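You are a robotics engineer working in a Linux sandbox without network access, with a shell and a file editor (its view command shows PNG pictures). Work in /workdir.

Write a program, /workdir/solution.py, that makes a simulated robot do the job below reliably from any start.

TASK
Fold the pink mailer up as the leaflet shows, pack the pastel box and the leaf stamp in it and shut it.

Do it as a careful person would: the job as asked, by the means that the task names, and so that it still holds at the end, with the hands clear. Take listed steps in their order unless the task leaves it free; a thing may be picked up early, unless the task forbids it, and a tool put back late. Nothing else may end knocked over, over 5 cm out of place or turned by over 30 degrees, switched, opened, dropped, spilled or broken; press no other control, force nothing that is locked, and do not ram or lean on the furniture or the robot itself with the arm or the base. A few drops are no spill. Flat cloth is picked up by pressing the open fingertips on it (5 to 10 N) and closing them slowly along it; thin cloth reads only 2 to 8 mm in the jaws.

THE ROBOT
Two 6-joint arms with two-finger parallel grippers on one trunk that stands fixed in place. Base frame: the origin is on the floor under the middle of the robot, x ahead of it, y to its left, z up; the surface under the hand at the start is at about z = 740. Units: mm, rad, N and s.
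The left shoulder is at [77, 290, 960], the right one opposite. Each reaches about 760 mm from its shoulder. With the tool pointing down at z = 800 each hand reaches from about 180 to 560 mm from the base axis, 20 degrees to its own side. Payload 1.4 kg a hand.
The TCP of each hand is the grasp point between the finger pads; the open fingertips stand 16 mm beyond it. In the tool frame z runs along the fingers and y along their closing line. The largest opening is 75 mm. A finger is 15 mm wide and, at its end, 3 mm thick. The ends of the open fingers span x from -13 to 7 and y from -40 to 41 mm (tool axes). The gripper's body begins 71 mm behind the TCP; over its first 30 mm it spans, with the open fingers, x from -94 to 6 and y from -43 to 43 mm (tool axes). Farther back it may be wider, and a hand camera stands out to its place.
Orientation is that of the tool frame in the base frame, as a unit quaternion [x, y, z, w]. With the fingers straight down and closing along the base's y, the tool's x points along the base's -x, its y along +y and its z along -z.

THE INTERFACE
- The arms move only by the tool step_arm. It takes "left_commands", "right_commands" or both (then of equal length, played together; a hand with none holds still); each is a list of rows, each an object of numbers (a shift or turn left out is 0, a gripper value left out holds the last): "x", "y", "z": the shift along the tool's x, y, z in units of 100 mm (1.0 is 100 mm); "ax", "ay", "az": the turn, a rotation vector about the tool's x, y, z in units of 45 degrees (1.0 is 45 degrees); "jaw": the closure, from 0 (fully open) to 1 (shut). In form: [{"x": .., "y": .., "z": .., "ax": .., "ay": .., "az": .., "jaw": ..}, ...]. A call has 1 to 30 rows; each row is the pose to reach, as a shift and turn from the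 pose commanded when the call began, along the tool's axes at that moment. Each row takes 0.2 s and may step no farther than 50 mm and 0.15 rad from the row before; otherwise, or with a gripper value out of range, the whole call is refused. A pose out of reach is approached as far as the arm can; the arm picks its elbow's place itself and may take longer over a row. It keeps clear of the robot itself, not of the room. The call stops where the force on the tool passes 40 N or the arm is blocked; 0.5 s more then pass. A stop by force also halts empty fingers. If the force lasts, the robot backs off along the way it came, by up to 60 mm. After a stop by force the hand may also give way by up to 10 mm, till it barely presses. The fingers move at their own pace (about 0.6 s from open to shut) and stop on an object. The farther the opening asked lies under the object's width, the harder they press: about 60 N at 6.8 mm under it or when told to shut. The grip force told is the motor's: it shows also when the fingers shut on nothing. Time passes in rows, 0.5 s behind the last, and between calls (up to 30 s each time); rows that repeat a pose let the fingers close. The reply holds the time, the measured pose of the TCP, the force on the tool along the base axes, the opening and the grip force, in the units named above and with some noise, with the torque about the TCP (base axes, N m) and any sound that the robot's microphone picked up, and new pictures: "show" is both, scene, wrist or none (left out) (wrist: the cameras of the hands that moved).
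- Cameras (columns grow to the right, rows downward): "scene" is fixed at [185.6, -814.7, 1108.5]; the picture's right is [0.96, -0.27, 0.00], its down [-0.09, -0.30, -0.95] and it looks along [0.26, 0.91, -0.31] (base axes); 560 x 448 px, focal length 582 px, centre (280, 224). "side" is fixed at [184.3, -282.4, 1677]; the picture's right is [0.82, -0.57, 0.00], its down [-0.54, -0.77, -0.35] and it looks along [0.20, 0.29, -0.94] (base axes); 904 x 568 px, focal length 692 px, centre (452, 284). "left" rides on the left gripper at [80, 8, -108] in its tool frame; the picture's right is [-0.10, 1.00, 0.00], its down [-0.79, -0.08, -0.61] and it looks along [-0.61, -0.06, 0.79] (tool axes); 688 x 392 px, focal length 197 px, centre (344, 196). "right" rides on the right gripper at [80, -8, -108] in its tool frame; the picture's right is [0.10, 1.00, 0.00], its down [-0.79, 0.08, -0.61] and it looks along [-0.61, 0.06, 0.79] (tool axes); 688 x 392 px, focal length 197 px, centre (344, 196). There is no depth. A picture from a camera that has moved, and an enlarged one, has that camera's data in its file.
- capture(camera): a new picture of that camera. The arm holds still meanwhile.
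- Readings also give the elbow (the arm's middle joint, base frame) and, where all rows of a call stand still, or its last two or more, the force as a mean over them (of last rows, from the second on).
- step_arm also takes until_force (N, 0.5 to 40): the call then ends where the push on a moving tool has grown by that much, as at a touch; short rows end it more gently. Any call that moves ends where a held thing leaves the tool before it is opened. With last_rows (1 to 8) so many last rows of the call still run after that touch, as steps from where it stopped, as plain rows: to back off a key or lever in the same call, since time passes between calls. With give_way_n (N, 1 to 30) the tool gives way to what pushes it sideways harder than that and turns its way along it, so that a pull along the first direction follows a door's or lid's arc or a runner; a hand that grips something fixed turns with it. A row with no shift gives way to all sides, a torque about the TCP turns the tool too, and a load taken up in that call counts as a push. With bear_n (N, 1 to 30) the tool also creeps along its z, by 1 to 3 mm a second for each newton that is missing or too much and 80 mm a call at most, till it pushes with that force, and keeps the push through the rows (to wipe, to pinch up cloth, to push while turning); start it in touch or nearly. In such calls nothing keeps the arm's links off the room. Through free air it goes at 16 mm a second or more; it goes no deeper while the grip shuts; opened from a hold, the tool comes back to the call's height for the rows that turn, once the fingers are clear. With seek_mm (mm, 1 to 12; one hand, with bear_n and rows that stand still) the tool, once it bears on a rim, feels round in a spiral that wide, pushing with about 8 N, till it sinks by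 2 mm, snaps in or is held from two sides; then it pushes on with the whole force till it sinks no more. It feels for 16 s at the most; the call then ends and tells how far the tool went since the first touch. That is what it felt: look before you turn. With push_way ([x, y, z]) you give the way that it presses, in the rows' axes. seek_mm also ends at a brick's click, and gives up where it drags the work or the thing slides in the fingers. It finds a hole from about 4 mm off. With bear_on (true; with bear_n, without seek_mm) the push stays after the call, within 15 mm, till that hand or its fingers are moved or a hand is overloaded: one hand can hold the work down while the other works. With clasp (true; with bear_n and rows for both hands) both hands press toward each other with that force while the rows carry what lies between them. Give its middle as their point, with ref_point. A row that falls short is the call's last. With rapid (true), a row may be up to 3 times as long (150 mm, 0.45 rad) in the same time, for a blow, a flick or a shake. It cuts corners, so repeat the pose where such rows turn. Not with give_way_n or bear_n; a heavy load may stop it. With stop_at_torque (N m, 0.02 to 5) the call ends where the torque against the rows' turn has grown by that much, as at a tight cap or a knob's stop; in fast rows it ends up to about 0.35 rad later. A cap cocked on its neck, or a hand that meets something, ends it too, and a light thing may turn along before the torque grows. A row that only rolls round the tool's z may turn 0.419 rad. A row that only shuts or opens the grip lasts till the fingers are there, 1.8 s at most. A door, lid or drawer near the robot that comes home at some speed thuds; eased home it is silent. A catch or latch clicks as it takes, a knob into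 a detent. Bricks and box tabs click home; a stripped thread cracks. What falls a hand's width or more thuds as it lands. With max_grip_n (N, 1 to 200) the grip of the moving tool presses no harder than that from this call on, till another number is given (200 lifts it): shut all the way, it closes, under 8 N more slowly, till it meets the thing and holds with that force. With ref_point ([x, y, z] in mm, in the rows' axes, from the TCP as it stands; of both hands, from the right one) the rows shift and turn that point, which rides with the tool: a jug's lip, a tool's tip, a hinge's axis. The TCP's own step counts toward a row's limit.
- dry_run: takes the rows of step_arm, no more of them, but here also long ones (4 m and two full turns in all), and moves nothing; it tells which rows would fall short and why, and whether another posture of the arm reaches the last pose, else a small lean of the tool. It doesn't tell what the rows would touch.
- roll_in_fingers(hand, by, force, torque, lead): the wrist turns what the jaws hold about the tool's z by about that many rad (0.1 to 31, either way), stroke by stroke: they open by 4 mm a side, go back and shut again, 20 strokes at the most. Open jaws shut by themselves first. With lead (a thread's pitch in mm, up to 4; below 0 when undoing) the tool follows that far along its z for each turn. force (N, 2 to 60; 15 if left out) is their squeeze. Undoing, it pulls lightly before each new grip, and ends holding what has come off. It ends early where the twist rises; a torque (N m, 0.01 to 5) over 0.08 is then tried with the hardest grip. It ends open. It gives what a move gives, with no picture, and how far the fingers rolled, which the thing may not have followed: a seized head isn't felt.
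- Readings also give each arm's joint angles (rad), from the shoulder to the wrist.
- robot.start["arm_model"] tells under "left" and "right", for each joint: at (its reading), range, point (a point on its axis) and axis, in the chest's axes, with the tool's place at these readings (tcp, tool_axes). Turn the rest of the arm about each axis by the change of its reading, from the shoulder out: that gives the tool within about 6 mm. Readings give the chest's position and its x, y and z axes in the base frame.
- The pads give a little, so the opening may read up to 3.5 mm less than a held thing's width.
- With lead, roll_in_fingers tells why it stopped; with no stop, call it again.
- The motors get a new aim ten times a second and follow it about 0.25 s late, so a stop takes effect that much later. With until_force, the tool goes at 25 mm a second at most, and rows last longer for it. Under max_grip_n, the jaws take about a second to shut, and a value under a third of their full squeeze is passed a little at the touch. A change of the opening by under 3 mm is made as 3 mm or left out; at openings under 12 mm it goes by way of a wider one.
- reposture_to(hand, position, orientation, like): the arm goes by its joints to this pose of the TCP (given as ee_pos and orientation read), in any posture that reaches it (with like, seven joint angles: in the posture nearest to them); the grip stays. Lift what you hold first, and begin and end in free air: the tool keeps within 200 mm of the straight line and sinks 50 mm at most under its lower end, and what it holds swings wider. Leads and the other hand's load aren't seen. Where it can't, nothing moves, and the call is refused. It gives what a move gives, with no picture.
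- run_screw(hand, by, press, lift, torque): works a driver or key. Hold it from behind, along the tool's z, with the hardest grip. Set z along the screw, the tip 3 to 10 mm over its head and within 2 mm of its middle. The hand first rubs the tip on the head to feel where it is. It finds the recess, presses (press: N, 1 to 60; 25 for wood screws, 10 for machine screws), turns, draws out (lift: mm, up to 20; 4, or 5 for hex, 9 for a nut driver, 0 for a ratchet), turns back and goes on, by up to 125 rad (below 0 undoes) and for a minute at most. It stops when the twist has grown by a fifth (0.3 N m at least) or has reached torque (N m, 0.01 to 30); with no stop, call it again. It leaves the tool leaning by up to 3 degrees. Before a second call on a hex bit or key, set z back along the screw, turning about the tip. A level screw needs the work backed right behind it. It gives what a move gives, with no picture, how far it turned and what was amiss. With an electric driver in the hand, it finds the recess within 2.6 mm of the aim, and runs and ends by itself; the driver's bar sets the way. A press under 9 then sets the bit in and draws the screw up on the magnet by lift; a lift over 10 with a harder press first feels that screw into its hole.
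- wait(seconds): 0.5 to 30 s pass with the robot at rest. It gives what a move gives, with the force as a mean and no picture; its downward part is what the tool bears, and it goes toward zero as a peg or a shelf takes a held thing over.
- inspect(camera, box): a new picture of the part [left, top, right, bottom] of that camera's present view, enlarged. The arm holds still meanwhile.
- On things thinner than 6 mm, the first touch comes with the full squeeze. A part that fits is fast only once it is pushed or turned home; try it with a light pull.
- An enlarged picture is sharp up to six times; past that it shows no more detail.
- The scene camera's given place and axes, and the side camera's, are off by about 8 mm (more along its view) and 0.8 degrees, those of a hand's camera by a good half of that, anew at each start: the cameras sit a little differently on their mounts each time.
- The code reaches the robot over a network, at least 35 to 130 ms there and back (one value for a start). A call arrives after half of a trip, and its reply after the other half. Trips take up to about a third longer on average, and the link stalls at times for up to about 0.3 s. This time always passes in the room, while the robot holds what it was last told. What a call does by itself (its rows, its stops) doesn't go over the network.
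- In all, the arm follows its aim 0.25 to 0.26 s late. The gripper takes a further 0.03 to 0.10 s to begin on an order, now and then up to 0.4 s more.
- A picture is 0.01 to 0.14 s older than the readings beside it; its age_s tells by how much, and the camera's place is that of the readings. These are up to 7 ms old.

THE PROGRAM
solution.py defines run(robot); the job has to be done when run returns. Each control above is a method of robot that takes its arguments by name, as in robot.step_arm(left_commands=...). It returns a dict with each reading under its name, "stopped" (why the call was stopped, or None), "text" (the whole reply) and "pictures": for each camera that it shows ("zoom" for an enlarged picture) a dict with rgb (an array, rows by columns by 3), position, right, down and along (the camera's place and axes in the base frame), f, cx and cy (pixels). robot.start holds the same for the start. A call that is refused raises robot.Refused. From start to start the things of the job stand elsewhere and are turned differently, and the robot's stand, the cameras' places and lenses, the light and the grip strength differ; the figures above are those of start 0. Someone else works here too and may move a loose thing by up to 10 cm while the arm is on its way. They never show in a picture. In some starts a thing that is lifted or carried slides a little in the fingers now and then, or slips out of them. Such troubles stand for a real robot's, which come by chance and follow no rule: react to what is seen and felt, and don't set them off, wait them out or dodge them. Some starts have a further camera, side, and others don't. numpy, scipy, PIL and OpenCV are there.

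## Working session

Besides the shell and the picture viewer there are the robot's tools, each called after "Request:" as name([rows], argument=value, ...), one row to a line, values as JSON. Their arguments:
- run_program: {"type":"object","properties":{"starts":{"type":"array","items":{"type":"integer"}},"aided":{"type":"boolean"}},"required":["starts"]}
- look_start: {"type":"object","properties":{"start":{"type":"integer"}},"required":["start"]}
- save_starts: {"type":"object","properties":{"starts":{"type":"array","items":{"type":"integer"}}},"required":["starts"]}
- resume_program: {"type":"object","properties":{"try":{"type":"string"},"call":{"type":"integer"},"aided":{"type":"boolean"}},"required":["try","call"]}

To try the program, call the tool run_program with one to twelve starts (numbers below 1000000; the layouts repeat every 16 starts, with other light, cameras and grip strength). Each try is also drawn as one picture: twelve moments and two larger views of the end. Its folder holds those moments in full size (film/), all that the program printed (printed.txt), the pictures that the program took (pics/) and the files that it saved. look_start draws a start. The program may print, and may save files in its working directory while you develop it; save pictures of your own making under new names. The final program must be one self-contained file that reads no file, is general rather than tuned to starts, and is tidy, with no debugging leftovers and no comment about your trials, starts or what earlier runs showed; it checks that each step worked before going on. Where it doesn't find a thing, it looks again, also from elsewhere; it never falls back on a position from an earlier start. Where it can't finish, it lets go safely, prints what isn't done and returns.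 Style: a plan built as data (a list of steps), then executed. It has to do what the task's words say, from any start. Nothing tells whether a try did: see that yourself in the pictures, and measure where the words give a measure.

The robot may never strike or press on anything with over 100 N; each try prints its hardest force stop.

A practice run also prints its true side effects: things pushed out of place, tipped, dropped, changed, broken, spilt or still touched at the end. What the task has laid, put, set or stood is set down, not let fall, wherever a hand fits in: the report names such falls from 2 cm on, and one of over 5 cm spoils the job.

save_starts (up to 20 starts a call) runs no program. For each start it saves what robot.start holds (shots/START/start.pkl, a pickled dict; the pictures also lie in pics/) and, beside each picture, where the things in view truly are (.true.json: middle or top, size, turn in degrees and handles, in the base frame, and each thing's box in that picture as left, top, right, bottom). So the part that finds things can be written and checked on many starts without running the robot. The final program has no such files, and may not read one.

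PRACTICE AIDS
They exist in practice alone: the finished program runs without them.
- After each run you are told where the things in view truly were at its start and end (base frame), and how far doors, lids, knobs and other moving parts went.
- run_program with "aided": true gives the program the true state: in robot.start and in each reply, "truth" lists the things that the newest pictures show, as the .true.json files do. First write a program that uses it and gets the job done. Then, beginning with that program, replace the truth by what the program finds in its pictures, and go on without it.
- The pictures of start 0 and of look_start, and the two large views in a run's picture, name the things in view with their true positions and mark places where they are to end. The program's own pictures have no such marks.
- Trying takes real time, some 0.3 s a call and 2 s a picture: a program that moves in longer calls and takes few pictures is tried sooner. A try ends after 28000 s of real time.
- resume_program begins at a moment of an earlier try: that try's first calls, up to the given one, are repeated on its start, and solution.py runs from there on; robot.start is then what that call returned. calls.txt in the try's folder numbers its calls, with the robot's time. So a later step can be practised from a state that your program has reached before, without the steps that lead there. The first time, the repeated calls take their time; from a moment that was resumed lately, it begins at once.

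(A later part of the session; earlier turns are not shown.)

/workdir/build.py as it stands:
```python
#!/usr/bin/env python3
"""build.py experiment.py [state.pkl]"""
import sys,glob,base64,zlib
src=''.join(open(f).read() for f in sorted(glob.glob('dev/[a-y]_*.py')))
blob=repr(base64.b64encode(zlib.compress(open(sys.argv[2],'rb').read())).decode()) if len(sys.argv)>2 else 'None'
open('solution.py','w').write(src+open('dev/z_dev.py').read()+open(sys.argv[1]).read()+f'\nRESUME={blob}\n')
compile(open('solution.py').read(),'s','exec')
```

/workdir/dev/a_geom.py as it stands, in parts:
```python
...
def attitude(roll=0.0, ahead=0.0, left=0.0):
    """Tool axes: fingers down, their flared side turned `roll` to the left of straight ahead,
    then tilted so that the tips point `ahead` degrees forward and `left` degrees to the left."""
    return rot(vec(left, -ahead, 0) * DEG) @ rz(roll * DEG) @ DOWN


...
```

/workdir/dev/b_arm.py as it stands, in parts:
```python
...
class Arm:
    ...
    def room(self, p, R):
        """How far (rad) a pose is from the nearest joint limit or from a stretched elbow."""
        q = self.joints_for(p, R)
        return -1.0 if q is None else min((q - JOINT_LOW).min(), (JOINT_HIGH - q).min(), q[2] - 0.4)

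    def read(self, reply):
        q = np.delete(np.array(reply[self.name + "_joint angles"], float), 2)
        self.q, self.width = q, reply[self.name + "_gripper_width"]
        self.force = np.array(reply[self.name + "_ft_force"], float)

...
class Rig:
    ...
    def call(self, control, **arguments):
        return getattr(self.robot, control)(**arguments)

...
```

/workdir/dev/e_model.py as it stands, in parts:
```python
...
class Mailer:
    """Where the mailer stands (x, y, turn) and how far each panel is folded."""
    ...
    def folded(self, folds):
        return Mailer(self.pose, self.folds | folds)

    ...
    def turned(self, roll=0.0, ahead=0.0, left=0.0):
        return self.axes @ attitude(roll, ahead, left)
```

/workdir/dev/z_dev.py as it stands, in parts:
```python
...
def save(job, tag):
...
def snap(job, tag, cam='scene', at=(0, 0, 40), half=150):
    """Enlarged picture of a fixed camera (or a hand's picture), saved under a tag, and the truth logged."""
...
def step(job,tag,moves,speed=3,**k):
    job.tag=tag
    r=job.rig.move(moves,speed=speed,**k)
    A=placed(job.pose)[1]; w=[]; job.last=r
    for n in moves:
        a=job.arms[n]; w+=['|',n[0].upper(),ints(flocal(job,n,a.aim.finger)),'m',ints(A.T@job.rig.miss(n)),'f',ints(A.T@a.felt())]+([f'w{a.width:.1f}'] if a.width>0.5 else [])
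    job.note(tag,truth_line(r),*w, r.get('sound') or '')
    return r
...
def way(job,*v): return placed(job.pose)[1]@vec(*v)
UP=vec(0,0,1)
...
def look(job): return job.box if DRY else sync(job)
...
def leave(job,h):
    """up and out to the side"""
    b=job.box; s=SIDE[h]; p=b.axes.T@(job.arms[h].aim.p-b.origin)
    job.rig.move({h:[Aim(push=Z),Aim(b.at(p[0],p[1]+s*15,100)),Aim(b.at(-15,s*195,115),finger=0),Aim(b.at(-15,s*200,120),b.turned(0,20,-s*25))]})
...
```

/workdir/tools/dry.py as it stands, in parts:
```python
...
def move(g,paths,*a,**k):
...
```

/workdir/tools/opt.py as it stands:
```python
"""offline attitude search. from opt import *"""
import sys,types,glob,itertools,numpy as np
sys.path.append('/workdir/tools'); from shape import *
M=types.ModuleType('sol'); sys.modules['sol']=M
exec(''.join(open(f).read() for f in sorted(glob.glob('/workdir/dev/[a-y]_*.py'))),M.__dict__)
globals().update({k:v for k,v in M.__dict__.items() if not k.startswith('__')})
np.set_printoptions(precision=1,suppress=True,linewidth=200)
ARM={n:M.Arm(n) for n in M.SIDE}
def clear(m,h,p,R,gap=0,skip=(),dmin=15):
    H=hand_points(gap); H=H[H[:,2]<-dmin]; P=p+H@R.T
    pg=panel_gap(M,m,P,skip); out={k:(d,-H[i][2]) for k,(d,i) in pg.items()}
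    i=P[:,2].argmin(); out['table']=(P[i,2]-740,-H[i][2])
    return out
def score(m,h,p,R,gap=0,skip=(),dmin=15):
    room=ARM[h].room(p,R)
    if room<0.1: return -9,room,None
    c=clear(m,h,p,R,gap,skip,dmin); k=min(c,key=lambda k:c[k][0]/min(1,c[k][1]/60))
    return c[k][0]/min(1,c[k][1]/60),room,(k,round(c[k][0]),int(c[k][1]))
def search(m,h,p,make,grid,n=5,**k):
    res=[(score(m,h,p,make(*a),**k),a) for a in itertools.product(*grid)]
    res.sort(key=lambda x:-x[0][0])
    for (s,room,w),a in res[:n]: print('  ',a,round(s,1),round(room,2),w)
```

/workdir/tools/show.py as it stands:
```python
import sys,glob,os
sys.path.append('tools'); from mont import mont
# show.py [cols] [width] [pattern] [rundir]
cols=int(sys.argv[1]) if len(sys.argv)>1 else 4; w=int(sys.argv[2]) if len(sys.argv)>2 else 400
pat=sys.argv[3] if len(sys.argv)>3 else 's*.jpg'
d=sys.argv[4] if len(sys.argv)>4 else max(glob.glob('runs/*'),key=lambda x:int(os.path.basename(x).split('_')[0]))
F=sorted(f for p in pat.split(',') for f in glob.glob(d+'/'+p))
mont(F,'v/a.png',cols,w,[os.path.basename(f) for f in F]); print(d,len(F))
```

Request:
resume_program(try="057_start3", call=228, aided=true)

```text
start 3: the program ran to its end; ended at 840 s after 12 calls; force stops 0; side effects: none; picture: runs/061_start3/film.png
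truly, at the start (base frame, mm): pink mailer middle [375.0, -65.0, 741.0], turned -95.0 degrees; pastel box middle [371.0, 290.0, 749.0], turned -29.0 degrees; pink mailer inside top [379.0, -66.0, 743.0], turned -95.0 degrees; leaf stamp middle [412.0, -328.0, 749.0], turned -77.0 degrees; pink mailer right wall top middle [363.0, -218.0, 741.0], turned to -0.0 degrees (shut 90.0, open 0.0); pink mailer right outer wall middle [365.0, -184.0, 741.0], turned to -0.0 degrees (shut 90.0, open 0.0); pink mailer right inner wall middle [360.0, -251.0, 741.0], turned to -0.0 degrees (shut 90.0, open 0.0); pink mailer right front ear middle [286.0, -166.0, 741.0], turned to -0.0 degrees (shut 90.0, open 0.0); pink mailer left front ear middle [303.0, 48.0, 741.0], turned to -0.0 degrees (shut 90.0, open 0.0); pink mailer left inner wall middle [389.0, 120.0, 741.0], turned to -0.0 degrees (shut 90.0, open 0.0); pink mailer left wall top middle [387.0, 87.0, 741.0], turned to -0.0 degrees (shut 90.0, open 0.0); pink mailer left outer wall middle [384.0, 53.0, 741.0], turned to -0.0 degrees (shut 90.0, open 0.0); pink mailer right back ear middle [447.0, -179.0, 741.0], turned to 0.0 degrees (shut 90.0, open 0.0); pink mailer front wall middle [293.0, -59.0, 741.0], turned to 0.0 degrees (shut 90.0, open 0.0); pink mailer left back ear middle [463.0, 35.0, 741.0], turned to 0.0 degrees (shut 90.0, open 0.0); pink mailer back wall middle [457.0, -72.0, 741.0], turned to -0.0 degrees (shut 90.0, open 0.0)
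truly, at the end (base frame, mm): pink mailer middle [394.0, -28.0, 742.0], turned -98.0 degrees; pastel box middle [371.0, 290.0, 749.0], turned -29.0 degrees; pink mailer inside top [398.0, -28.0, 743.0], turned -98.0 degrees; leaf stamp middle [412.0, -328.0, 749.0], turned -77.0 degrees; pink mailer right lid wing middle [433.0, -134.0, 852.0], turned to 0.5 degrees (shut 90.0, open 0.0); pink mailer left lid wing middle [462.0, 63.0, 852.0], turned to 0.3 degrees (shut 90.0, open 0.0); pink mailer right wall top middle [382.0, -112.0, 802.0], turned to 95.0 degrees (shut 90.0, open 0.0); pink mailer left wall top middle [407.0, 57.0, 802.0], turned to 91.1 degrees (shut 90.0, open 0.0); pink mailer right outer wall middle [381.0, -115.0, 772.0], turned to 89.6 degrees (shut 90.0, open 0.0); pink mailer right front ear middle [353.0, -108.0, 771.0], turned to 89.4 degrees (shut 90.0, open 0.0); pink mailer right inner wall middle [382.0, -109.0, 772.0], turned to 85.3 degrees (shut 90.0, open 0.0); pink mailer left outer wall middle [407.0, 60.0, 772.0], turned to 89.5 degrees (shut 90.0, open 0.0); pink mailer left front ear middle [378.0, 61.0, 771.0], turned to 89.4 degrees (shut 90.0, open 0.0); pink mailer right back ear middle [411.0, -116.0, 771.0], turned to 89.4 degrees (shut 90.0, open 0.0); pink mailer left inner wall middle [406.0, 53.0, 773.0], turned to 88.2 degrees (shut 90.0, open 0.0); pink mailer left back ear middle [436.0, 52.0, 771.0], turned to 89.4 degrees (shut 90.0, open 0.0)
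truly, parts that move: pink mailer right wall top turns from 90 (shut) to 0 (open) degrees: -0 at the start, -0 to 98.8 on the way, 95 at the end; pink mailer right outer wall turns from 90 (shut) to 0 (open) degrees: -0 at the start, -0 to 90.1 on the way, 89.6 at the end; pink mailer right inner wall turns from 90 (shut) to 0 (open) degrees: -0 at the start, -0 to 109.1 on the way, 85.3 at the end; pink mailer right front ear turns from 90 (shut) to 0 (open) degrees: -0 at the start, -0 to 89.4 on the way, 89.4 at the end; pink mailer left front ear turns from 90 (shut) to 0 (open) degrees: -0 at the start, -0 to 89.4 on the way, 89.4 at the end; pink mailer left inner wall turns from 90 (shut) to 0 (open) degrees: -0 at the start, -0 to 88.2 on the way, 88.2 at the end; pink mailer left wall top turns from 90 (shut) to 0 (open) degrees: -0 at the start, -0 to 91.2 on the way, 91.1 at the end; pink mailer left outer wall turns from 90 (shut) to 0 (open) degrees: -0 at the start, -0 to 89.5 on the way, 89.5 at the end
```

```bash
cd /workdir; ./lg; ls runs/061_start3; python3 tools/show.py 2 700
```

```text
[230] foot M393,-25,-8 t0 B=88 F=89 L=-2 T=-1 lfe=89 li=88.1 lo=90 lt=91.2 ri=56.7 ro=90 rt=98.7 | L -19,-49,0 m -13,2,-6 f 1,0,-19 
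[231] ease | R -33,-76,73 m -1,0,0 f 0,0,0 
[232] gap M394,-27,-8 t0 L=-1 ri=109.1 rt=71.0 | L -17,-43,1 m -10,9,-6 f 3,-4,-25 w39.4 
[233] TEXT heard: click
[233] press ri=85.5 rt=94.9 | R -41,-80,56 m -9,-4,-10 f 0,0,-25 
[234] relax | L -18,-42,0 m -11,8,-6 f 2,-3,-23 w31.4 
[235] foff ri=85.1 rt=95.2 | L -15,40,99 m -1,0,-1 f 0,0,0 
[236] noff | R -32,-95,92 m 0,1,1 f 0,-1,1 
[239] sealed M394,-28,-8 t0 L=-1 T=-1 lfe=89 li=88.2 lo=90 lt=91.1 rbe=89 ri=85.3 ro=90 rt=95.0
[240] sealed2 M394,-28,-8 t0 lbe=89 lfe=89 li=88.2 lo=90 lt=91.1 rbe=89 rfe=89 ri=85.3 ro=90 rt=95.0
runs/061_start3
calls.txt
film
film.png
log.txt
pics
printed.txt
s239_sealed.jpg
s240_sealed2.jpg
solution.py
st_sealed_240.pkl
runs/061_start3 2
```

View /workdir/v/a.png

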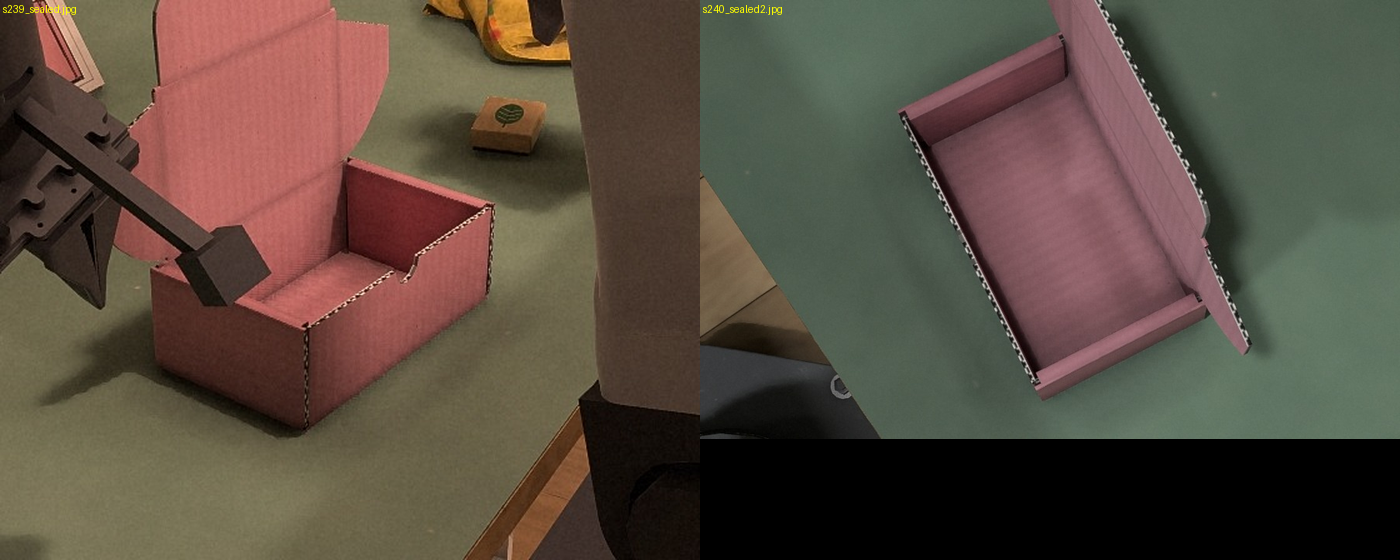

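```bash
cd /workdir
cat tools/shape.py; cat > /tmp/t1.py <<'E'
import sys; sys.path.append('/workdir/tools')
from opt import *
base={k:90 for k in PANELS if k not in('floor','lid','tuck')}
def pose(m,h,psi,flip,v0,r=22):
    s=SIDE[h]
    z=m.way(-math.cos(psi*DEG),-s*math.sin(psi*DEG),0,'tuck'); y=m.way(0,0,flip,'tuck')
    return m.at(212.2+r,s*v0,1.5,'tuck'),np.c_[np.cross(y,z),y,z]
for P in [(390,-25,0)]:
  for h in SIDE:
    res=[]
    for psi,flip,v0,Lend in itertools.product((0,15,30,45,60,75),(1,-1),(-30,0,30,50),(-20,-35,-50,-65,-80)):
        rm=9; cl=(99,)
        for t in (0,.33,.66,1):
            m=Mailer(P,base|{'lid':Lend*min(1,t*1.3),'tuck':135*t}); p,R=pose(m,h,psi,flip,v0)
            rm=min(rm,ARM[h].room(p,R))
            if rm<0.05: break
        if rm<0.05: continue
        c=clear(m,h,p,R,3,skip=('tuck',),dmin=25); k=min(c,key=lambda k:c[k][0])
        res.append((round(rm,2),round(c[k][0]),k,psi,flip,v0,Lend))
    res.sort(key=lambda x:-min(x[0]*60,x[1]))
    print(h); [print('  ',x) for x in res[:10]]
E
python3 /tmp/t1.py
```

```text
import numpy as np
Dd=[0,9,21,30,39,48,56,62,78]; XM=[-5,-13,-23,-32,-41,-54,-72,-94,-94]
def hand_points(gap):
    P=[]
    for d in list(range(0,30,3))+list(range(30,88,6)):
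        xm=np.interp(d,Dd,XM); t=np.interp(d,[0,15,30,45,60,78],[2.5,5,9.5,16,21,24])
        for x in np.linspace(xm,6,max(3,int((6-xm)/7))):
            tt=t*np.interp(x,[-94,-10],[0.55,1])
            for s in (-1,1): P+=[(x,s*gap/2,-d),(x,s*(gap/2+tt),-d)]
    for d in (87,102):
        P+=[(x,y,-d) for x in np.linspace(-94,6,11) for y in np.linspace(-43,43,9)]
    P+=[(x,y,-122) for x in (-92,-75) for y in (-30,0,30)]
    P+=[(-44+29*np.cos(a),29*np.sin(a),-d) for a in np.arange(12)*np.pi/6 for d in range(110,200,15)]
    P+=[(x,0,-138) for x in range(-10,80,8)]+[(86+x,y,-137+z) for x,z in ((14,0),(-14,0),(0,14),(0,-14)) for y in (-18,0,18)]
    return np.array(P,float)
def arm_balls(M,side,q):
    """centres and radii"""
    T=M.rz(-side*q[0]); b=np.array([60,300*side,960.]); s=np.array([20,0,0.]); e=s+M.ry(q[1])@[0,0,264]; w=e+M.ry(q[1]+q[2])@[-60,0,245]
    c=w+M.ry(q[1]+q[2]+q[3])@[0,0,73.5]; e2=e+M.ry(q[1]+q[2])@[-60,0,40]
    C=[c,(c+w)/2,w]+[e2+(w-e2)*t for t in (0.2,.4,.6,.8)]
    return b+np.array(C)@T.T, np.array([45,45,42,35,35,35,35.])
def beam(P):
    d=np.c_[np.maximum(P[:,0]-150,0),np.maximum(np.maximum(P[:,2]-895,840-P[:,2]),0)]
    return np.hypot(*d.T)
def panel_gap(M,m,P,skip=()):
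    """least distance from points to each panel"""
    import cv2
    out={}
    for n,(par,h,o,poly) in M.PANELS.items():
        if n in skip: continue
        t,A=m.frame(n); Q=(P-t)@A; poly=np.array(poly); a=poly; b=np.roll(poly,-1,0); ab=b-a
        w=Q[:,None,:2]-a; tt=np.clip((w*ab).sum(-1)/((ab*ab).sum(-1)+1e-9),0,1); d=np.linalg.norm(w-tt[...,None]*ab,axis=-1).min(1)
        ins=(((a[:,1]>Q[:,None,1])!=(b[:,1]>Q[:,None,1]))&(Q[:,None,0]<a[:,0]+ab[:,0]*(Q[:,None,1]-a[:,1])/(ab[:,1]+1e-12))).sum(1)%2==1
        d[ins]=0; D=np.hypot(d,np.abs(Q[:,2]-1.5))-1.5; k=D.argmin(); out[n]=(D[k],k)
    return out
left
   (np.float64(0.43), 21, 'lid', 30, -1, -30, -65)
   (np.float64(0.43), 21, 'lid', 30, -1, -30, -80)
   (np.float64(0.47), 21, 'lid', 30, -1, 0, -65)
   (np.float64(0.47), 21, 'lid', 30, -1, 0, -80)
   (np.float64(0.46), 17, 'lid', 45, -1, -30, -65)
   (np.float64(0.8), 17, 'lid', 45, -1, -30, -80)
   (np.float64(0.19), 21, 'lid', 30, -1, -30, -50)
   (np.float64(0.36), 11, 'lid', 60, -1, -30, -65)
   (np.float64(0.64), 11, 'lid', 60, -1, -30, -80)
   (np.float64(0.16), 23, 'left wing', 15, -1, 30, -50)
right
   (np.float64(0.49), 21, 'lid', 30, 1, -30, -65)
   (np.float64(0.49), 21, 'lid', 30, 1, -30, -80)
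   (np.float64(0.45), 21, 'lid', 30, 1, 0, -65)
   (np.float64(0.5), 21, 'lid', 30, 1, 0, -80)
   (np.float64(0.37), 17, 'lid', 45, 1, -30, -65)
   (np.float64(0.74), 17, 'lid', 45, 1, -30, -80)
   (np.float64(0.26), 23, 'right wing', 15, 1, 30, -65)
   (np.float64(0.26), 23, 'right wing', 15, 1, 30, -80)
   (np.float64(0.21), 24, 'left wing', 15, 1, 0, -65)
   (np.float64(0.21), 24, 'left wing', 15, 1, 0, -80)
```

```bash
cd /workdir; cat >> dev/z_dev.py <<'E'
def hold_front(job,h):
    b=job.box; s=SIDE[h]; R=b.turned(-s*90,0,-s*33); p=b.at(-51.6,s*48,38); back=-R[:,2]
    step(job,'holdW',{h:[Aim(p+back*85+b.way(-10,s*40,0),R,26,Z,0),Aim(p+back*50),Aim(p)]},speed=25)
    step(job,'grip',{h:[Aim(gap=3,shut=True),Aim(),Aim(),Aim(push=-UP*8)]},hold=1,max_grip_n=40)
def unhold_front(job,h):
    b=job.box; s=SIDE[h]; a=job.arms[h].aim
    step(job,'let',{h:[Aim(push=Z),Aim(gap=26,shut=False),Aim(),Aim(a.p-a.R[:,2]*55),Aim(b.at(-50,s*190,120),b.turned(-s*20,15,-s*30))]},speed=25,max_grip_n=200)
def wing(job,h):
    s=SIDE[h]; g=job.rig; name=h+' wing'; b=look(job)
    def at(e,f=2.3):
        m=b.folded({name:e}); I=lambda *x: np.interp(e,[-25,15,55,90,125,170],x)
        return Aim(m.at(154,s*(77+37),-4,name),b.turned(s*I(0,0,15,40,60,70),I(-17,-14,8,18,25,32),-s*I(48,48,48,44,38,30)),0,m.way(0,0,f,name),0)
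    a=at(-22,0)
    step(job,name,{h:[Aim(a.p+b.way(0,s*70,30),a.R,0),a]},speed=30)
    job.box=b.folded({name:55})
    step(job,'fold',{h:[at(e) for e in (-5,15,35,55)]},speed=8)
    job.box=b.folded({name:125})
    step(job,'fold',{h:[at(e) for e in (75,90,110,125)]},speed=8)
    job.box=b.folded({name:165})
    step(job,'fold',{h:[at(e) for e in (140,155,168)]},speed=8,hold=12)
    snap(job,name,at=(20,0,90),half=170)
    job.box=b.folded({name:90})
    a=at(75,0)
    step(job,'ret',{h:[at(140,0),at(120,0),at(100,0),a,Aim(a.p+b.way(0,s*70,30))]},speed=14)
def tuck(job,h):
    s=SIDE[h]; g=job.rig; b=look(job); psi=35*DEG
    def at(L,T,r=24):
        m=b.folded({'lid':L,'tuck':T}); z=m.way(-math.cos(psi),-s*math.sin(psi),0,'tuck'); y=m.way(0,0,-s,'tuck')
        return Aim(m.at(212.2+r,-s*10,1.5,'tuck'),np.c_[np.cross(y,z),y,z])
    L0=b.folds['lid']; a=at(L0,0)
    step(job,'tuck',{h:[Aim(b.at(20,s*170,240),a.R,44,Z,0),at(L0,0,75),a]},speed=30)
    step(job,'grip',{h:Aim(gap=3,shut=True)},hold=4,max_grip_n=40)
    for L,T in ((-25,35),(-45,70),(-60,105),(-65,140)):
        job.box=b.folded({'lid':L,'tuck':T})
        step(job,f'T{T}',{h:[at(L*.5+L0*.5,T-17.5),at(L,T)]},speed=10); L0=L
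    snap(job,'tuck',at=(50,0,90),half=200)
    g.call('wait',seconds=3)
    job.box=b.folded({'lid':-20,'tuck':75})
    step(job,'unw',{h:[at(-58,118),at(-45,95),at(-30,80),at(-15,75)]},speed=12)
    step(job,'let',{h:[Aim(gap=36,shut=False),Aim(),at(-15,75,85),Aim(b.at(-40,s*160,200),b.turned(s*20,15,-s*30))]},speed=25,max_grip_n=200)
E
cat > ex/42.py <<'E'
def experiment(job):
    g=job.rig; b=look(job)
    hold_front(job,'right')
    wing(job,'left')
    unhold_front(job,'right'); look(job)
    g.move({'left':Aim(b.at(-40,190,130),b.turned(-30,10,-30))})
    hold_front(job,'left')
    wing(job,'right')
    save(job,'wings')
    tuck(job,'right')
    unhold_front(job,'left')
    look(job); snap(job,'pre',at=(20,0,90),half=200)
    save(job,'pre')
E
./build.py ex/42.py runs/061_start3/st_sealed_240.pkl && python3 tools/dry.py -v
```

```text
241 holdW: room 0.71 r3 hands 207 beam 64 table 57 
242 grip: room 0.82 r3 hands 208 beam 134 table 57 
^^
  File "<string>", line 1102, in experiment
  File "<string>", line 1072, in wing
  File "<string>", line 830, in step
  File "/workdir/tools/dry.py", line 33, in move
    r=mv(g,paths,*a,**k); N=max(map(len,REC.values())); hh=bm=tb=999; room=(9,)
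  File "<string>", line 293, in move
  File "/workdir/tools/dry.py", line 27, in command
    r=cmd(a,aim); REC[a.name].append((aim,a.wanted)); return r
  File "<string>", line 209, in command
sol.Trouble: the left hand cannot reach [478. 146. 871.]

left wing
```

```bash
cd /workdir; cat > /tmp/t2.py <<'E'
import sys; sys.path.append('/workdir/tools')
from opt import *
base={k:90 for k in PANELS if k not in('floor','lid','tuck','left wing','right wing')}
for P in [(394,-28,-8)]:
  for h,s in SIDE.items():
    print(h)
    for e in (-15,20,55,90,130,168):
        m=Mailer(P,base|{h+' wing':e}); p=m.at(154,s*(77+37),-5,h+' wing'); print(' e',e)
        search(m,h,p,lambda r,a,l:m.turned(s*r,a,-s*l),[(-30,0,30,60,90),(-20,-10,0,15,30,45),(30,45,60,72)],n=3)
E
python3 /tmp/t2.py
```

```text
left
 e -15
   (60, 30, 72) 8.8 0.34 ('left wing', 3, 18)
   (30, 15, 72) 7.5 0.29 ('left wing', 2, 18)
   (60, 45, 72) 6.1 0.14 ('left wing', 2, 18)
 e 20
   (90, -10, 72) 25.6 0.23 ('left wing', 8, 18)
   (90, -10, 60) 22.9 0.38 ('left wing', 7, 18)
   (0, -10, 60) 22.6 0.2 ('left wing', 7, 18)
 e 55
   (0, -10, 72) 54.0 0.23 ('left wing', 16, 18)
   (-30, -10, 72) 53.0 0.25 ('left wing', 16, 18)
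   (90, -20, 60) 50.6 0.11 ('table', 51, 66)
 e 90
   (0, 0, 72) 67.7 0.28 ('left wing', 20, 18)
   (-30, 15, 72) 64.4 0.35 ('left wing', 19, 18)
   (0, 15, 72) 64.0 0.34 ('left wing', 19, 18)
 e 130
   (30, 45, 45) 59.8 0.63 ('left wing', 18, 18)
   (0, 45, 60) 57.7 0.43 ('left wing', 17, 18)
   (60, 30, 60) 57.0 0.42 ('table', 57, 87)
 e 168
   (60, 45, 30) 28.5 0.56 ('left wing', 9, 18)
   (60, 45, 45) 21.7 0.47 ('lid', 9, 24)
   (-30, 45, 72) 16.5 0.12 ('lid', 8, 30)
right
 e -15
   (60, 30, 72) 8.8 0.23 ('right wing', 3, 18)
   (30, 15, 72) 7.5 0.35 ('right wing', 2, 18)
   (0, 0, 72) 5.8 0.28 ('right wing', 2, 18)
 e 20
   (0, -20, 72) 34.2 0.2 ('right wing', 10, 18)
   (90, -20, 60) 33.3 0.47 ('right wing', 10, 18)
   (0, -20, 60) 33.0 0.35 ('right wing', 10, 18)
 e 55
   (0, -20, 72) 60.5 0.26 ('right wing', 18, 18)
   (-30, -20, 72) 59.7 0.26 ('right wing', 18, 18)
   (30, -20, 60) 54.8 0.46 ('table', 55, 87)
 e 90
   (0, 0, 72) 67.7 0.31 ('right wing', 20, 18)
   (-30, 15, 72) 64.4 0.45 ('right wing', 19, 18)
   (0, 15, 72) 64.0 0.43 ('right wing', 19, 18)
 e 130
   (30, 45, 45) 59.8 0.35 ('right wing', 18, 18)
   (0, 45, 60) 57.7 0.16 ('right wing', 17, 18)
   (60, 30, 60) 57.0 0.28 ('table', 57, 87)
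 e 168
   (60, 45, 30) 28.5 0.42 ('right wing', 9, 18)
   (60, 45, 45) 21.7 0.36 ('lid', 9, 24)
   (-30, 45, 60) 15.2 0.27 ('lid', 9, 36)
```

```bash
cd /workdir; python3 - <<'E'
s=open('dev/z_dev.py').read()
s=s.replace("b.turned(s*I(0,0,15,40,60,70),I(-17,-14,8,18,25,32),-s*I(48,48,48,44,38,30))","b.turned(s*I(0,0,0,10,32,58),I(0,-6,-3,12,32,42),-s*I(66,64,62,58,48,36))")
open('dev/z_dev.py','w').write(s)
E
./build.py ex/42.py runs/061_start3/st_sealed_240.pkl && python3 tools/dry.py -v
```

```text
241 holdW: room 0.71 r3 hands 207 beam 64 table 57 
242 grip: room 0.82 r3 hands 208 beam 134 table 57 
243 left wing: room 0.21 l4 hands 157 beam 142 table 99 r:front=-1@d27
244 fold: room 0.4 l4 hands 128 beam 208 table 96 
245 fold: room 0.49 l5 hands 89 beam 127 table 108 
246 fold: room 0.57 l6 hands 61 beam 127 table 108 
248 ret: room 0.5 l5 hands 72 beam 128 table 110 
249 let: room 0.65 r3 hands 171 beam 50 table 57 
250 let: room 0.56 l5 hands 338 beam 139 table 142 
251 holdW: room 0.8 l6 hands 182 beam 140 table 57 
252 grip: room 1.04 l5 hands 182 beam 150 table 57 
253 right wing: room 0.39 r5 hands 157 beam 63 table 99 l:front=-1@d27
254 fold: room 0.4 r5 hands 128 beam 145 table 96 
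255 fold: room 0.5 r5 hands 89 beam 97 table 108 
256 fold: room 0.5 r6 hands 61 beam 101 table 108 
258 ret: room 0.49 r5 hands 72 beam 98 table 110 
259 tuck: room 0.26 r4 hands 48 beam 124 table 147 
260 grip: room 0.57 r4 hands 67 beam 275 table 204 r:tuck=-1@d42
261 T35: room 0.62 r4 hands 75 beam 279 table 192 
262 T70: room 0.89 r4 hands 62 beam 281 table 166 
263 T105: room 0.94 r6 hands 23 beam 201 table 134 
264 T140: room 0.34 r4 hands 4 beam 98 table 87 
267 unw: room 0.5 r4 hands 4 beam 108 table 99 
269 let: room 0.66 r3 hands 4 beam 98 table 158 
270 let: room 0.97 l3 hands 161 beam 110 table 57 
dry ok 271
```

```bash
cd /workdir; sed -i 's/psi=35\*DEG/psi=40*DEG/; s/m.at(212.2+r,-s\*10,1.5/m.at(212.2+r,s*10,1.5/; s/R=b.turned(-s\*90,0,-s\*33); p=b.at(-51.6,s\*48,38)/R=b.turned(-s*90,0,-s*42); p=b.at(-51.6,s*44,42)/' dev/z_dev.py; ./build.py ex/42.py runs/061_start3/st_sealed_240.pkl && python3 tools/dry.py
```

```text
243 left wing: room 0.21 l4 hands 171 beam 142 table 99 r:front=-1@d30
253 right wing: room 0.39 r5 hands 171 beam 63 table 99 l:front=-1@d30
263 T105: room 0.9 r6 hands 37 beam 194 table 132 r:tuck=-0@d36
264 T140: room 0.24 r4 hands 29 beam 95 table 86 
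267 unw: room 0.41 r4 hands 27 beam 105 table 97 
dry ok 271
```

Request:
resume_program(try="061_start3", call=240, aided=true)

```text
start 3: the program ran to its end; ended at 931 s after 32 calls; force stops 0; side effects: none; picture: runs/062_start3/film.png
truly, at the start (base frame, mm): pink mailer middle [375.0, -65.0, 741.0], turned -95.0 degrees; pastel box middle [371.0, 290.0, 749.0], turned -29.0 degrees; pink mailer inside top [379.0, -66.0, 743.0], turned -95.0 degrees; leaf stamp middle [412.0, -328.0, 749.0], turned -77.0 degrees; pink mailer right wall top middle [363.0, -218.0, 741.0], turned to -0.0 degrees (shut 90.0, open 0.0); pink mailer right outer wall middle [365.0, -184.0, 741.0], turned to -0.0 degrees (shut 90.0, open 0.0); pink mailer right inner wall middle [360.0, -251.0, 741.0], turned to -0.0 degrees (shut 90.0, open 0.0); pink mailer right front ear middle [286.0, -166.0, 741.0], turned to -0.0 degrees (shut 90.0, open 0.0); pink mailer left front ear middle [303.0, 48.0, 741.0], turned to -0.0 degrees (shut 90.0, open 0.0); pink mailer left inner wall middle [389.0, 120.0, 741.0], turned to -0.0 degrees (shut 90.0, open 0.0); pink mailer left wall top middle [387.0, 87.0, 741.0], turned to -0.0 degrees (shut 90.0, open 0.0); pink mailer left outer wall middle [384.0, 53.0, 741.0], turned to -0.0 degrees (shut 90.0, open 0.0); pink mailer right back ear middle [447.0, -179.0, 741.0], turned to 0.0 degrees (shut 90.0, open 0.0); pink mailer front wall middle [293.0, -59.0, 741.0], turned to 0.0 degrees (shut 90.0, open 0.0); pink mailer left back ear middle [463.0, 35.0, 741.0], turned to 0.0 degrees (shut 90.0, open 0.0); pink mailer back wall middle [457.0, -72.0, 741.0], turned to -0.0 degrees (shut 90.0, open 0.0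)
truly, at the end (base frame, mm): pink mailer middle [393.0, -24.0, 741.0], turned -96.0 degrees; pastel box middle [371.0, 290.0, 749.0], turned -29.0 degrees; pink mailer inside top [397.0, -25.0, 743.0], turned -96.0 degrees; leaf stamp middle [412.0, -328.0, 749.0], turned -77.0 degrees; pink mailer left wall top middle [402.0, 60.0, 802.0], turned to 90.7 degrees (shut 90.0, open 0.0); pink mailer left lid wing middle [465.0, 64.0, 853.0], turned to 33.0 degrees (shut 90.0, open 0.0); pink mailer left front ear middle [374.0, 63.0, 770.0], turned to 89.4 degrees (shut 90.0, open 0.0); pink mailer left outer wall middle [403.0, 64.0, 772.0], turned to 89.5 degrees (shut 90.0, open 0.0); pink mailer right lid wing middle [436.0, -107.0, 857.0], turned to 89.4 degrees (shut 90.0, open 0.0); pink mailer left inner wall middle [402.0, 57.0, 773.0], turned to 88.6 degrees (shut 90.0, open 0.0); pink mailer right wall top middle [384.0, -109.0, 802.0], turned to 93.9 degrees (shut 90.0, open 0.0); pink mailer right outer wall middle [383.0, -112.0, 772.0], turned to 89.6 degrees (shut 90.0, open 0.0); pink mailer right inner wall middle [384.0, -105.0, 772.0], turned to 85.4 degrees (shut 90.0, open 0.0); pink mailer tuck flap middle [465.0, -32.0, 909.0], turned to 77.6 degrees (shut 90.0, open 0.0); pink mailer right back ear middle [412.0, -112.0, 770.0], turned to 89.4 degrees (shut 90.0, open 0.0); pink mailer front wall middle [342.0, -19.0, 772.0], turned to 90.5 degrees (shut 90.0, open 0.0)
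truly, parts that move: pink mailer right wall top turns from 90 (shut) to 0 (open) degrees: -0 at the start, -0 to 98.8 on the way, 93.9 at the end; pink mailer right outer wall turns from 90 (shut) to 0 (open) degrees: -0 at the start, -0 to 90.1 on the way, 89.6 at the end; pink mailer right inner wall turns from 90 (shut) to 0 (open) degrees: -0 at the start, -0 to 109.1 on the way, 85.4 at the end; pink mailer right front ear turns from 90 (shut) to 0 (open) degrees: -0 at the start, -0 to 89.5 on the way, 89.5 at the end; pink mailer left front ear turns from 90 (shut) to 0 (open) degrees: -0 at the start, -0 to 89.5 on the way, 89.4 at the end; pink mailer left inner wall turns from 90 (shut) to 0 (open) degrees: -0 at the start, -0 to 88.6 on the way, 88.6 at the end; pink mailer left wall top turns from 90 (shut) to 0 (open) degrees: -0 at the start, -0 to 91.2 on the way, 90.7 at the end; pink mailer left outer wall turns from 90 (shut) to 0 (open) degrees: -0 at the start, -0 to 89.6 on the way, 89.5 at the end
```

```bash
cd /workdir; ./lg; python3 tools/show.py 2 600
```

```text
[242] holdW M394,-28,-8 t0 B=89 F=89 L=-1 lfe=89 lt=91.1 rbe=89 rfe=89 ri=85.3 ro=90 rt=95.0 | R -52,-43,42 m 0,1,0 f 0,-1,1 w26.2 
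[243] grip M396,-28,-8 t0 rt=94.1 | R -51,-45,41 m 0,-1,-1 f 0,-1,-6 w2.6 
[244] left wing lbe=89 li=88.3 lo=90 | L 72,110,101 m 0,0,-2 f 1,0,0 
[245] fold F=91 lw=25 | L 33,101,111 m 6,-2,6 f -3,-1,-1 
[246] fold M396,-28,-8 t2 L=9 lw=37 | L 46,75,116 m 26,15,11 f -1,-6,-2 
[247] fold M400,-34,-12 t0 L=2 lw=64 | L 68,69,113 m 27,27,9 f 2,-8,-3 
[248] left wing M400,-34,-12 t0 B=91 F=91 L=2 T=-1 lfe=90 li=88.3 lo=90 lt=91.0 lw=64 ri=85.2 ro=90 rt=94.1
[249] ret M391,-24,-6 t0 lw=33 | L 20,161,136 m 1,-1,1 f -1,1,0 
[250] let | R -49,-190,122 m 1,0,2 f 0,0,0 w25.6 
[252] holdW | L -55,45,39 m -4,1,-3 f 0,1,1 w26.9 
[253] grip | L -54,46,37 m -3,2,-5 f 0,1,-6 w2.6 
[254] right wing | R 67,-108,103 m -1,1,-1 f -1,-1,0 
[255] fold L=7 rw=47 | R 24,-102,105 m 2,1,2 f -2,1,-1 
[256] fold L=-2 rw=124 | R 19,-58,109 m 3,2,7 f 1,1,0 
[257] fold B=88 L=-4 rw=160 | R 41,-43,108 m 5,-1,4 f 1,1,-1 
[258] right wing M392,-24,-6 t0 B=88 F=90 L=-4 lfe=89 li=88.5 lo=90 lt=90.8 lw=33 ri=85.3 ro=90 rt=94.0 rw=160
[259] ret L=-2 rw=89 | R 15,-161,133 m 0,0,0 f 0,-1,0 
[260] tuck | R 57,-10,189 m -1,0,3 f 0,0,0 w43.8 
[261] grip | R 57,-10,188 m -1,0,2 f 0,-1,1 w2.2 
[262] T35 B=86 L=-10 T=18 | R 78,-11,185 m -14,-1,9 f 4,3,-4 w2.2 
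[263] T70 B=85 L=-35 T=62 | R 111,-10,163 m -3,0,9 f 3,3,-4 w2.2 
[264] T105 L=-53 T=102 | R 124,-10,135 m 1,0,7 f 5,3,-4 w2.2 
[265] T140 L=-59 T=138 | R 120,-10,117 m 0,0,7 f 2,1,-2 w2.2 
[266] tuck M393,-24,-6 t0 B=85 F=90 L=-59 T=138 lfe=89 li=88.6 lo=90 lt=90.7 lw=33 ri=85.4 rt=93.9 rw=89
[268] unw B=90 L=-19 T=78 | R 60,-11,171 m 1,-1,1 f -1,-1,1 w2.2 
[270] let L=-25 | R -40,-160,199 m 0,0,-1 f 0,0,0 w36.2 
[271] let | L -49,190,122 m 1,0,2 f 0,0,-1 w25.6 
[272] pre M393,-24,-6 t0 F=90 T=78 lfe=89 li=88.6 lo=90 lt=90.7 lw=33 rbe=89 ri=85.4 ro=90 rt=93.9 rw=89
runs/062_start3
runs/062_start3 4
```

View /workdir/v/a.png

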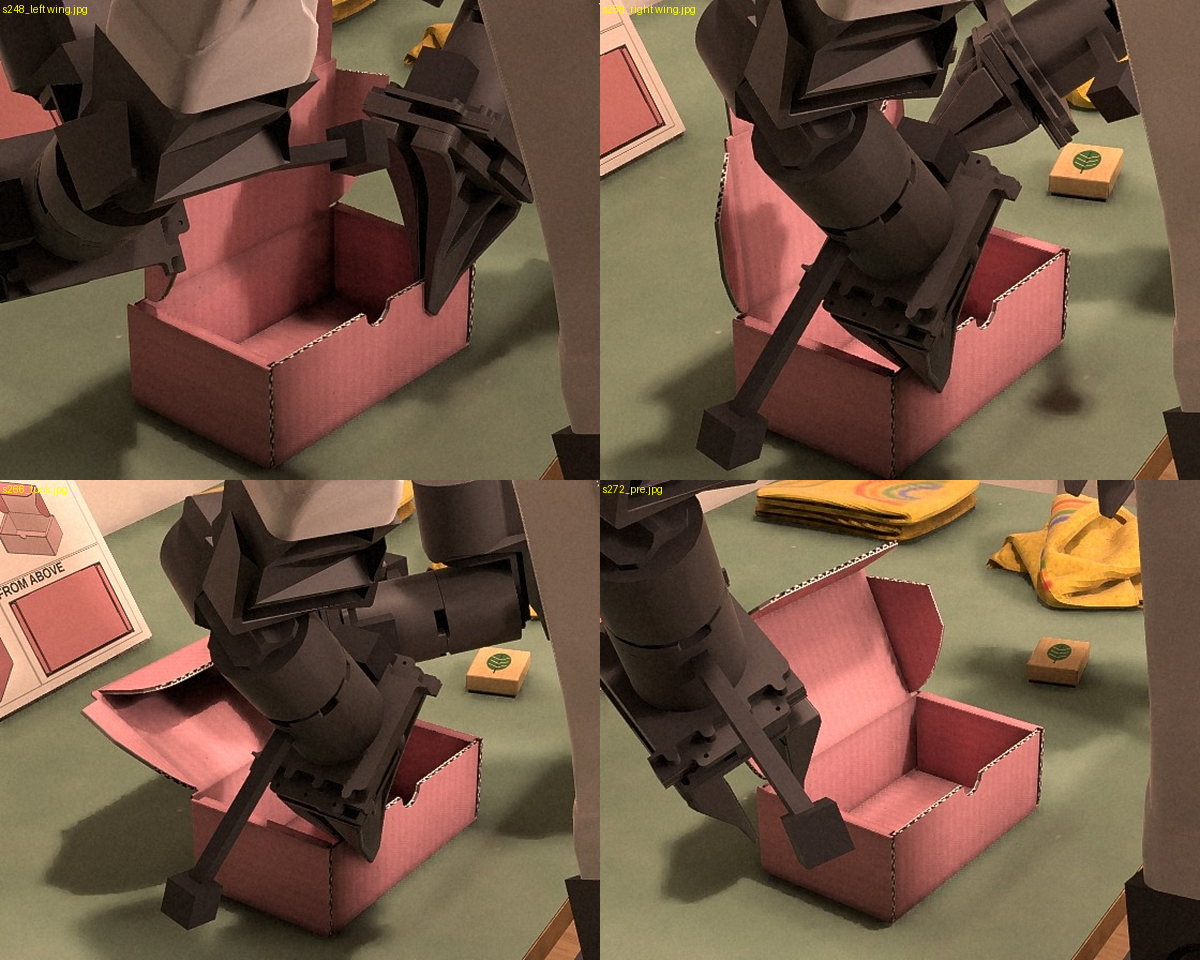

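```bash
cd /workdir; python3 - <<'E'
s=open('dev/z_dev.py').read()
s=s.replace("""m=b.folded({name:e}); I=lambda *x: np.interp(e,[-25,15,55,90,125,170],x)
        return Aim(m.at(154,s*(77+37),-4,name),b.turned(s*I(0,0,0,10,32,58),I(0,-6,-3,12,32,42),-s*I(66,64,62,58,48,36)),0,m.way(0,0,f,name),0)
    a=at(-22,0)""","""I=lambda *x: np.interp(e,[-25,15,55,90,125,170],x); m=b.folded({name:e,'lid':b.folds['lid']+I(0,6,8,4,-1,-4)*min(f,1)})
        return Aim(m.at(152,s*(77+I(40,40,41,40,39,38)),-I(8,6,4,4,4,4),name),b.turned(s*I(28,28,28,30,40,58),I(18,20,22,25,34,42),-s*I(66,63,60,56,48,36)),0,m.way(0,0,f,name),0)
    a=at(-25,0)""")
s+='''
def hold_top(job,h):
    b=job.box; s=SIDE[h]; R=b.turned(0,8,-s*45); p=b.at(12,s*85.5,66.5)
    step(job,'holdT',{h:[Aim(p+b.way(0,s*50,35),R,0,Z,0,False),Aim(p+UP*7),Aim(p,push=-UP*4),Aim(push=-UP*18)]},speed=20)
def close(job,h):
    b=look(job); s=SIDE[h]; g=job.rig; v=-s*35; L0=b.folds['lid']; T0=b.folds['tuck']
    def hand(al): return b.axes@ry(-al*DEG)@attitude(-s*90,0,-s*12)
    up=np.sign(hand(0)[:,1]@b.way(1,0,0))
    def behind(L,al,a,f=1.6,gap=75):
        m=b.folded({'lid':L}); off=max(0,a*math.sin((al-L)*DEG))
        return Aim(m.at(212.2-a,v,-0.5-off,'lid'),hand(al),gap,m.way(0,0,f,'lid'),up)
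    def pinch(L,T,a,r):
        m=b.folded({'lid':L,'tuck':T}); P=m.at(212.2-a,v,-0.5,'lid'); d=b.axes.T@(P-m.at(212.2+r,v,-0.5,'tuck'))
        return Aim(P,hand(math.degrees(math.atan2(d[2],d[0]))),np.linalg.norm(d),m.way(0,0,2.3,'lid')+m.way(0,0,np.clip((T-T0)/3,0,5),'tuck'),up)
    a=behind(L0-5,8,22,0)
    step(job,'over',{h:[Aim(b.at(20,s*120,230),a.R,75,Z,up),Aim(a.p+UP*70),a]},speed=25)
    job.box=b.folded({'lid':15})
    step(job,'L15',{h:[behind(L,8,22) for L in (L0*.5,0,15)]},speed=8)
    job.box=b.folded({'lid':47})
    step(job,'L47',{h:[behind(30,4,20),behind(47,-2,18)]},speed=6)
    snap(job,'L47',at=(0,0,70),half=150)
    step(job,'pinch',{h:[pinch(47,T0-4,20,34)]},speed=6,hold=2)
    job.box=b.folded({'lid':47,'tuck':122})
    step(job,'T122',{h:[pinch(47,95,22,31),pinch(47,110,23,30),pinch(47,122,24,30)]},speed=4)
    snap(job,'T122',at=(0,0,70),half=150)
    job.box=b.folded({'lid':72,'tuck':107})
    step(job,'L72',{h:[pinch(58,118,24,30),pinch(66,112,24,29),pinch(72,107,24,28)]},speed=4)
    snap(job,'L72',at=(0,0,70),half=150)
    job.box=b.folded({'lid':90,'tuck':90})
    step(job,'L90',{h:[behind(73,25,24,3,50),behind(82,15,24,4,55),behind(90,8,24,6,55)]},speed=4,hold=3)
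    step(job,'off',{h:[Aim(push=Z),Aim(b.at(-26,v,110)),Aim(b.at(-40,s*150,130))]},speed=20)
'''
open('dev/z_dev.py','w').write(s)
E
cat > ex/43.py <<'E'
def experiment(job):
    g=job.rig; b=look(job)
    hold_front(job,'right')
    wing(job,'left')
    unhold_front(job,'right'); look(job)
    g.move({'left':Aim(b.at(-40,190,130),b.turned(-30,10,-30))})
    hold_front(job,'left')
    wing(job,'right')
    tuck(job,'right')
    unhold_front(job,'left')
    look(job); snap(job,'pre',at=(20,0,90),half=200)
    save(job,'pre')
    hold_top(job,'left')
    close(job,'right')
    leave(job,'left')
    g.call('wait',seconds=10); snap(job,'end')
E
./build.py ex/43.py runs/061_start3/st_sealed_240.pkl && python3 tools/dry.py -v | tail -32
```

```text
245 fold: room 0.58 l5 hands 100 beam 125 table 90 
246 fold: room 0.56 l6 hands 67 beam 126 table 106 
248 ret: room 0.51 l5 hands 82 beam 125 table 99 
249 let: room 0.63 r3 hands 183 beam 46 table 58 
250 let: room 0.54 l5 hands 338 beam 139 table 136 
251 holdW: room 0.7 l6 hands 196 beam 139 table 58 
252 grip: room 0.89 l5 hands 196 beam 153 table 58 
253 right wing: room 0.37 r5 hands 175 beam 58 table 74 l:front=-1@d30
254 fold: room 0.48 r5 hands 139 beam 99 table 76 
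255 fold: room 0.48 r3 hands 100 beam 93 table 90 
256 fold: room 0.49 r3 hands 67 beam 103 table 106 
258 ret: room 0.48 r3 hands 82 beam 95 table 99 
259 tuck: room 0.31 r4 hands 62 beam 96 table 138 
260 grip: room 0.68 r4 hands 78 beam 270 table 202 
261 T35: room 0.73 r4 hands 85 beam 274 table 190 
262 T70: room 0.99 r4 hands 88 beam 274 table 164 
263 T105: room 0.9 r6 hands 37 beam 194 table 132 
264 T140: room 0.24 r4 hands 29 beam 95 table 86 r:tuck=-0@d36
267 unw: room 0.41 r4 hands 27 beam 105 table 97 
269 let: room 0.54 r3 hands 30 beam 93 table 157 
270 let: room 0.86 l5 hands 170 beam 110 table 58 
272 holdT: room 0.77 l5 hands 265 beam 121 table 79 
274 over: room 0.28 r4 hands 29 beam 147 table 139 
275 L15: room 0.51 r4 hands 31 beam 179 table 142 
276 L47: room 0.52 r4 hands 34 beam 150 table 146 
278 pinch: room 0.53 r4 hands 34 beam 158 table 144 
279 T122: room 0.6 r4 hands 33 beam 151 table 122 
281 L72: room 1.01 r5 hands 33 beam 80 table 82 
283 L90: room 0.9 r4 hands 16 beam 87 table 82 
284 off: room 0.76 r4 hands 16 beam 99 table 83 
285 off: room 0.75 l5 hands 199 beam 131 table 79 
dry ok 287
```

Request:
resume_program(try="061_start3", call=240, aided=true)

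```text
start 3: the program ran to its end; ended at 979 s after 48 calls; force stops 0; side effects: none; picture: runs/063_start3/film.png
truly, at the start (base frame, mm): pink mailer middle [375.0, -65.0, 741.0], turned -95.0 degrees; pastel box middle [371.0, 290.0, 749.0], turned -29.0 degrees; pink mailer inside top [379.0, -66.0, 743.0], turned -95.0 degrees; leaf stamp middle [412.0, -328.0, 749.0], turned -77.0 degrees; pink mailer right wall top middle [363.0, -218.0, 741.0], turned to -0.0 degrees (shut 90.0, open 0.0); pink mailer right outer wall middle [365.0, -184.0, 741.0], turned to -0.0 degrees (shut 90.0, open 0.0); pink mailer right inner wall middle [360.0, -251.0, 741.0], turned to -0.0 degrees (shut 90.0, open 0.0); pink mailer right front ear middle [286.0, -166.0, 741.0], turned to -0.0 degrees (shut 90.0, open 0.0); pink mailer left front ear middle [303.0, 48.0, 741.0], turned to -0.0 degrees (shut 90.0, open 0.0); pink mailer left inner wall middle [389.0, 120.0, 741.0], turned to -0.0 degrees (shut 90.0, open 0.0); pink mailer left wall top middle [387.0, 87.0, 741.0], turned to -0.0 degrees (shut 90.0, open 0.0); pink mailer left outer wall middle [384.0, 53.0, 741.0], turned to -0.0 degrees (shut 90.0, open 0.0); pink mailer right back ear middle [447.0, -179.0, 741.0], turned to 0.0 degrees (shut 90.0, open 0.0); pink mailer front wall middle [293.0, -59.0, 741.0], turned to 0.0 degrees (shut 90.0, open 0.0); pink mailer left back ear middle [463.0, 35.0, 741.0], turned to 0.0 degrees (shut 90.0, open 0.0); pink mailer back wall middle [457.0, -72.0, 741.0], turned to -0.0 degrees (shut 90.0, open 0.0)
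truly, at the end (base frame, mm): pink mailer middle [395.0, -29.0, 741.0], turned -98.0 degrees; pastel box middle [371.0, 290.0, 749.0], turned -29.0 degrees; pink mailer inside top [399.0, -29.0, 743.0], turned -98.0 degrees; leaf stamp middle [412.0, -328.0, 749.0], turned -77.0 degrees; pink mailer right wall top middle [384.0, -113.0, 802.0], turned to 93.4 degrees (shut 90.0, open 0.0); pink mailer left wall top middle [407.0, 56.0, 802.0], turned to 90.7 degrees (shut 90.0, open 0.0); pink mailer right outer wall middle [383.0, -117.0, 772.0], turned to 89.6 degrees (shut 90.0, open 0.0); pink mailer right lid wing middle [386.0, -103.0, 778.0], turned to 95.3 degrees (shut 90.0, open 0.0); pink mailer right inner wall middle [384.0, -109.0, 772.0], turned to 85.9 degrees (shut 90.0, open 0.0); pink mailer left outer wall middle [407.0, 59.0, 772.0], turned to 89.5 degrees (shut 90.0, open 0.0); pink mailer left inner wall middle [406.0, 52.0, 773.0], turned to 88.6 degrees (shut 90.0, open 0.0); pink mailer left lid wing middle [406.0, 45.0, 778.0], turned to 95.9 degrees (shut 90.0, open 0.0); pink mailer lid middle [395.0, -29.0, 800.0], turned to 91.3 degrees (shut 90.0, open 0.0); pink mailer front wall middle [344.0, -22.0, 772.0], turned to 89.2 degrees (shut 90.0, open 0.0); pink mailer tuck flap middle [347.0, -22.0, 771.0], turned to 88.3 degrees (shut 90.0, open 0.0); pink mailer back wall middle [445.0, -36.0, 772.0], turned to 91.2 degrees (shut 90.0, open 0.0)
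truly, parts that move: pink mailer right wall top turns from 90 (shut) to 0 (open) degrees: -0 at the start, -0 to 95 on the way, 93.4 at the end; pink mailer right outer wall turns from 90 (shut) to 0 (open) degrees: -0 at the start, -0 to 89.6 on the way, 89.6 at the end; pink mailer right inner wall turns from 90 (shut) to 0 (open) degrees: -0 at the start, -0 to 85.9 on the way, 85.9 at the end; pink mailer right front ear turns from 90 (shut) to 0 (open) degrees: -0 at the start, -0 to 89.5 on the way, 89.4 at the end; pink mailer left front ear turns from 90 (shut) to 0 (open) degrees: -0 at the start, -0 to 89.5 on the way, 89.5 at the end; pink mailer left inner wall turns from 90 (shut) to 0 (open) degrees: -0 at the start, -0 to 88.6 on the way, 88.6 at the end; pink mailer left wall top turns from 90 (shut) to 0 (open) degrees: -0 at the start, -0 to 91.1 on the way, 90.7 at the end; pink mailer left outer wall turns from 90 (shut) to 0 (open) degrees: -0 at the start, -0 to 90.4 on the way, 89.5 at the end
```

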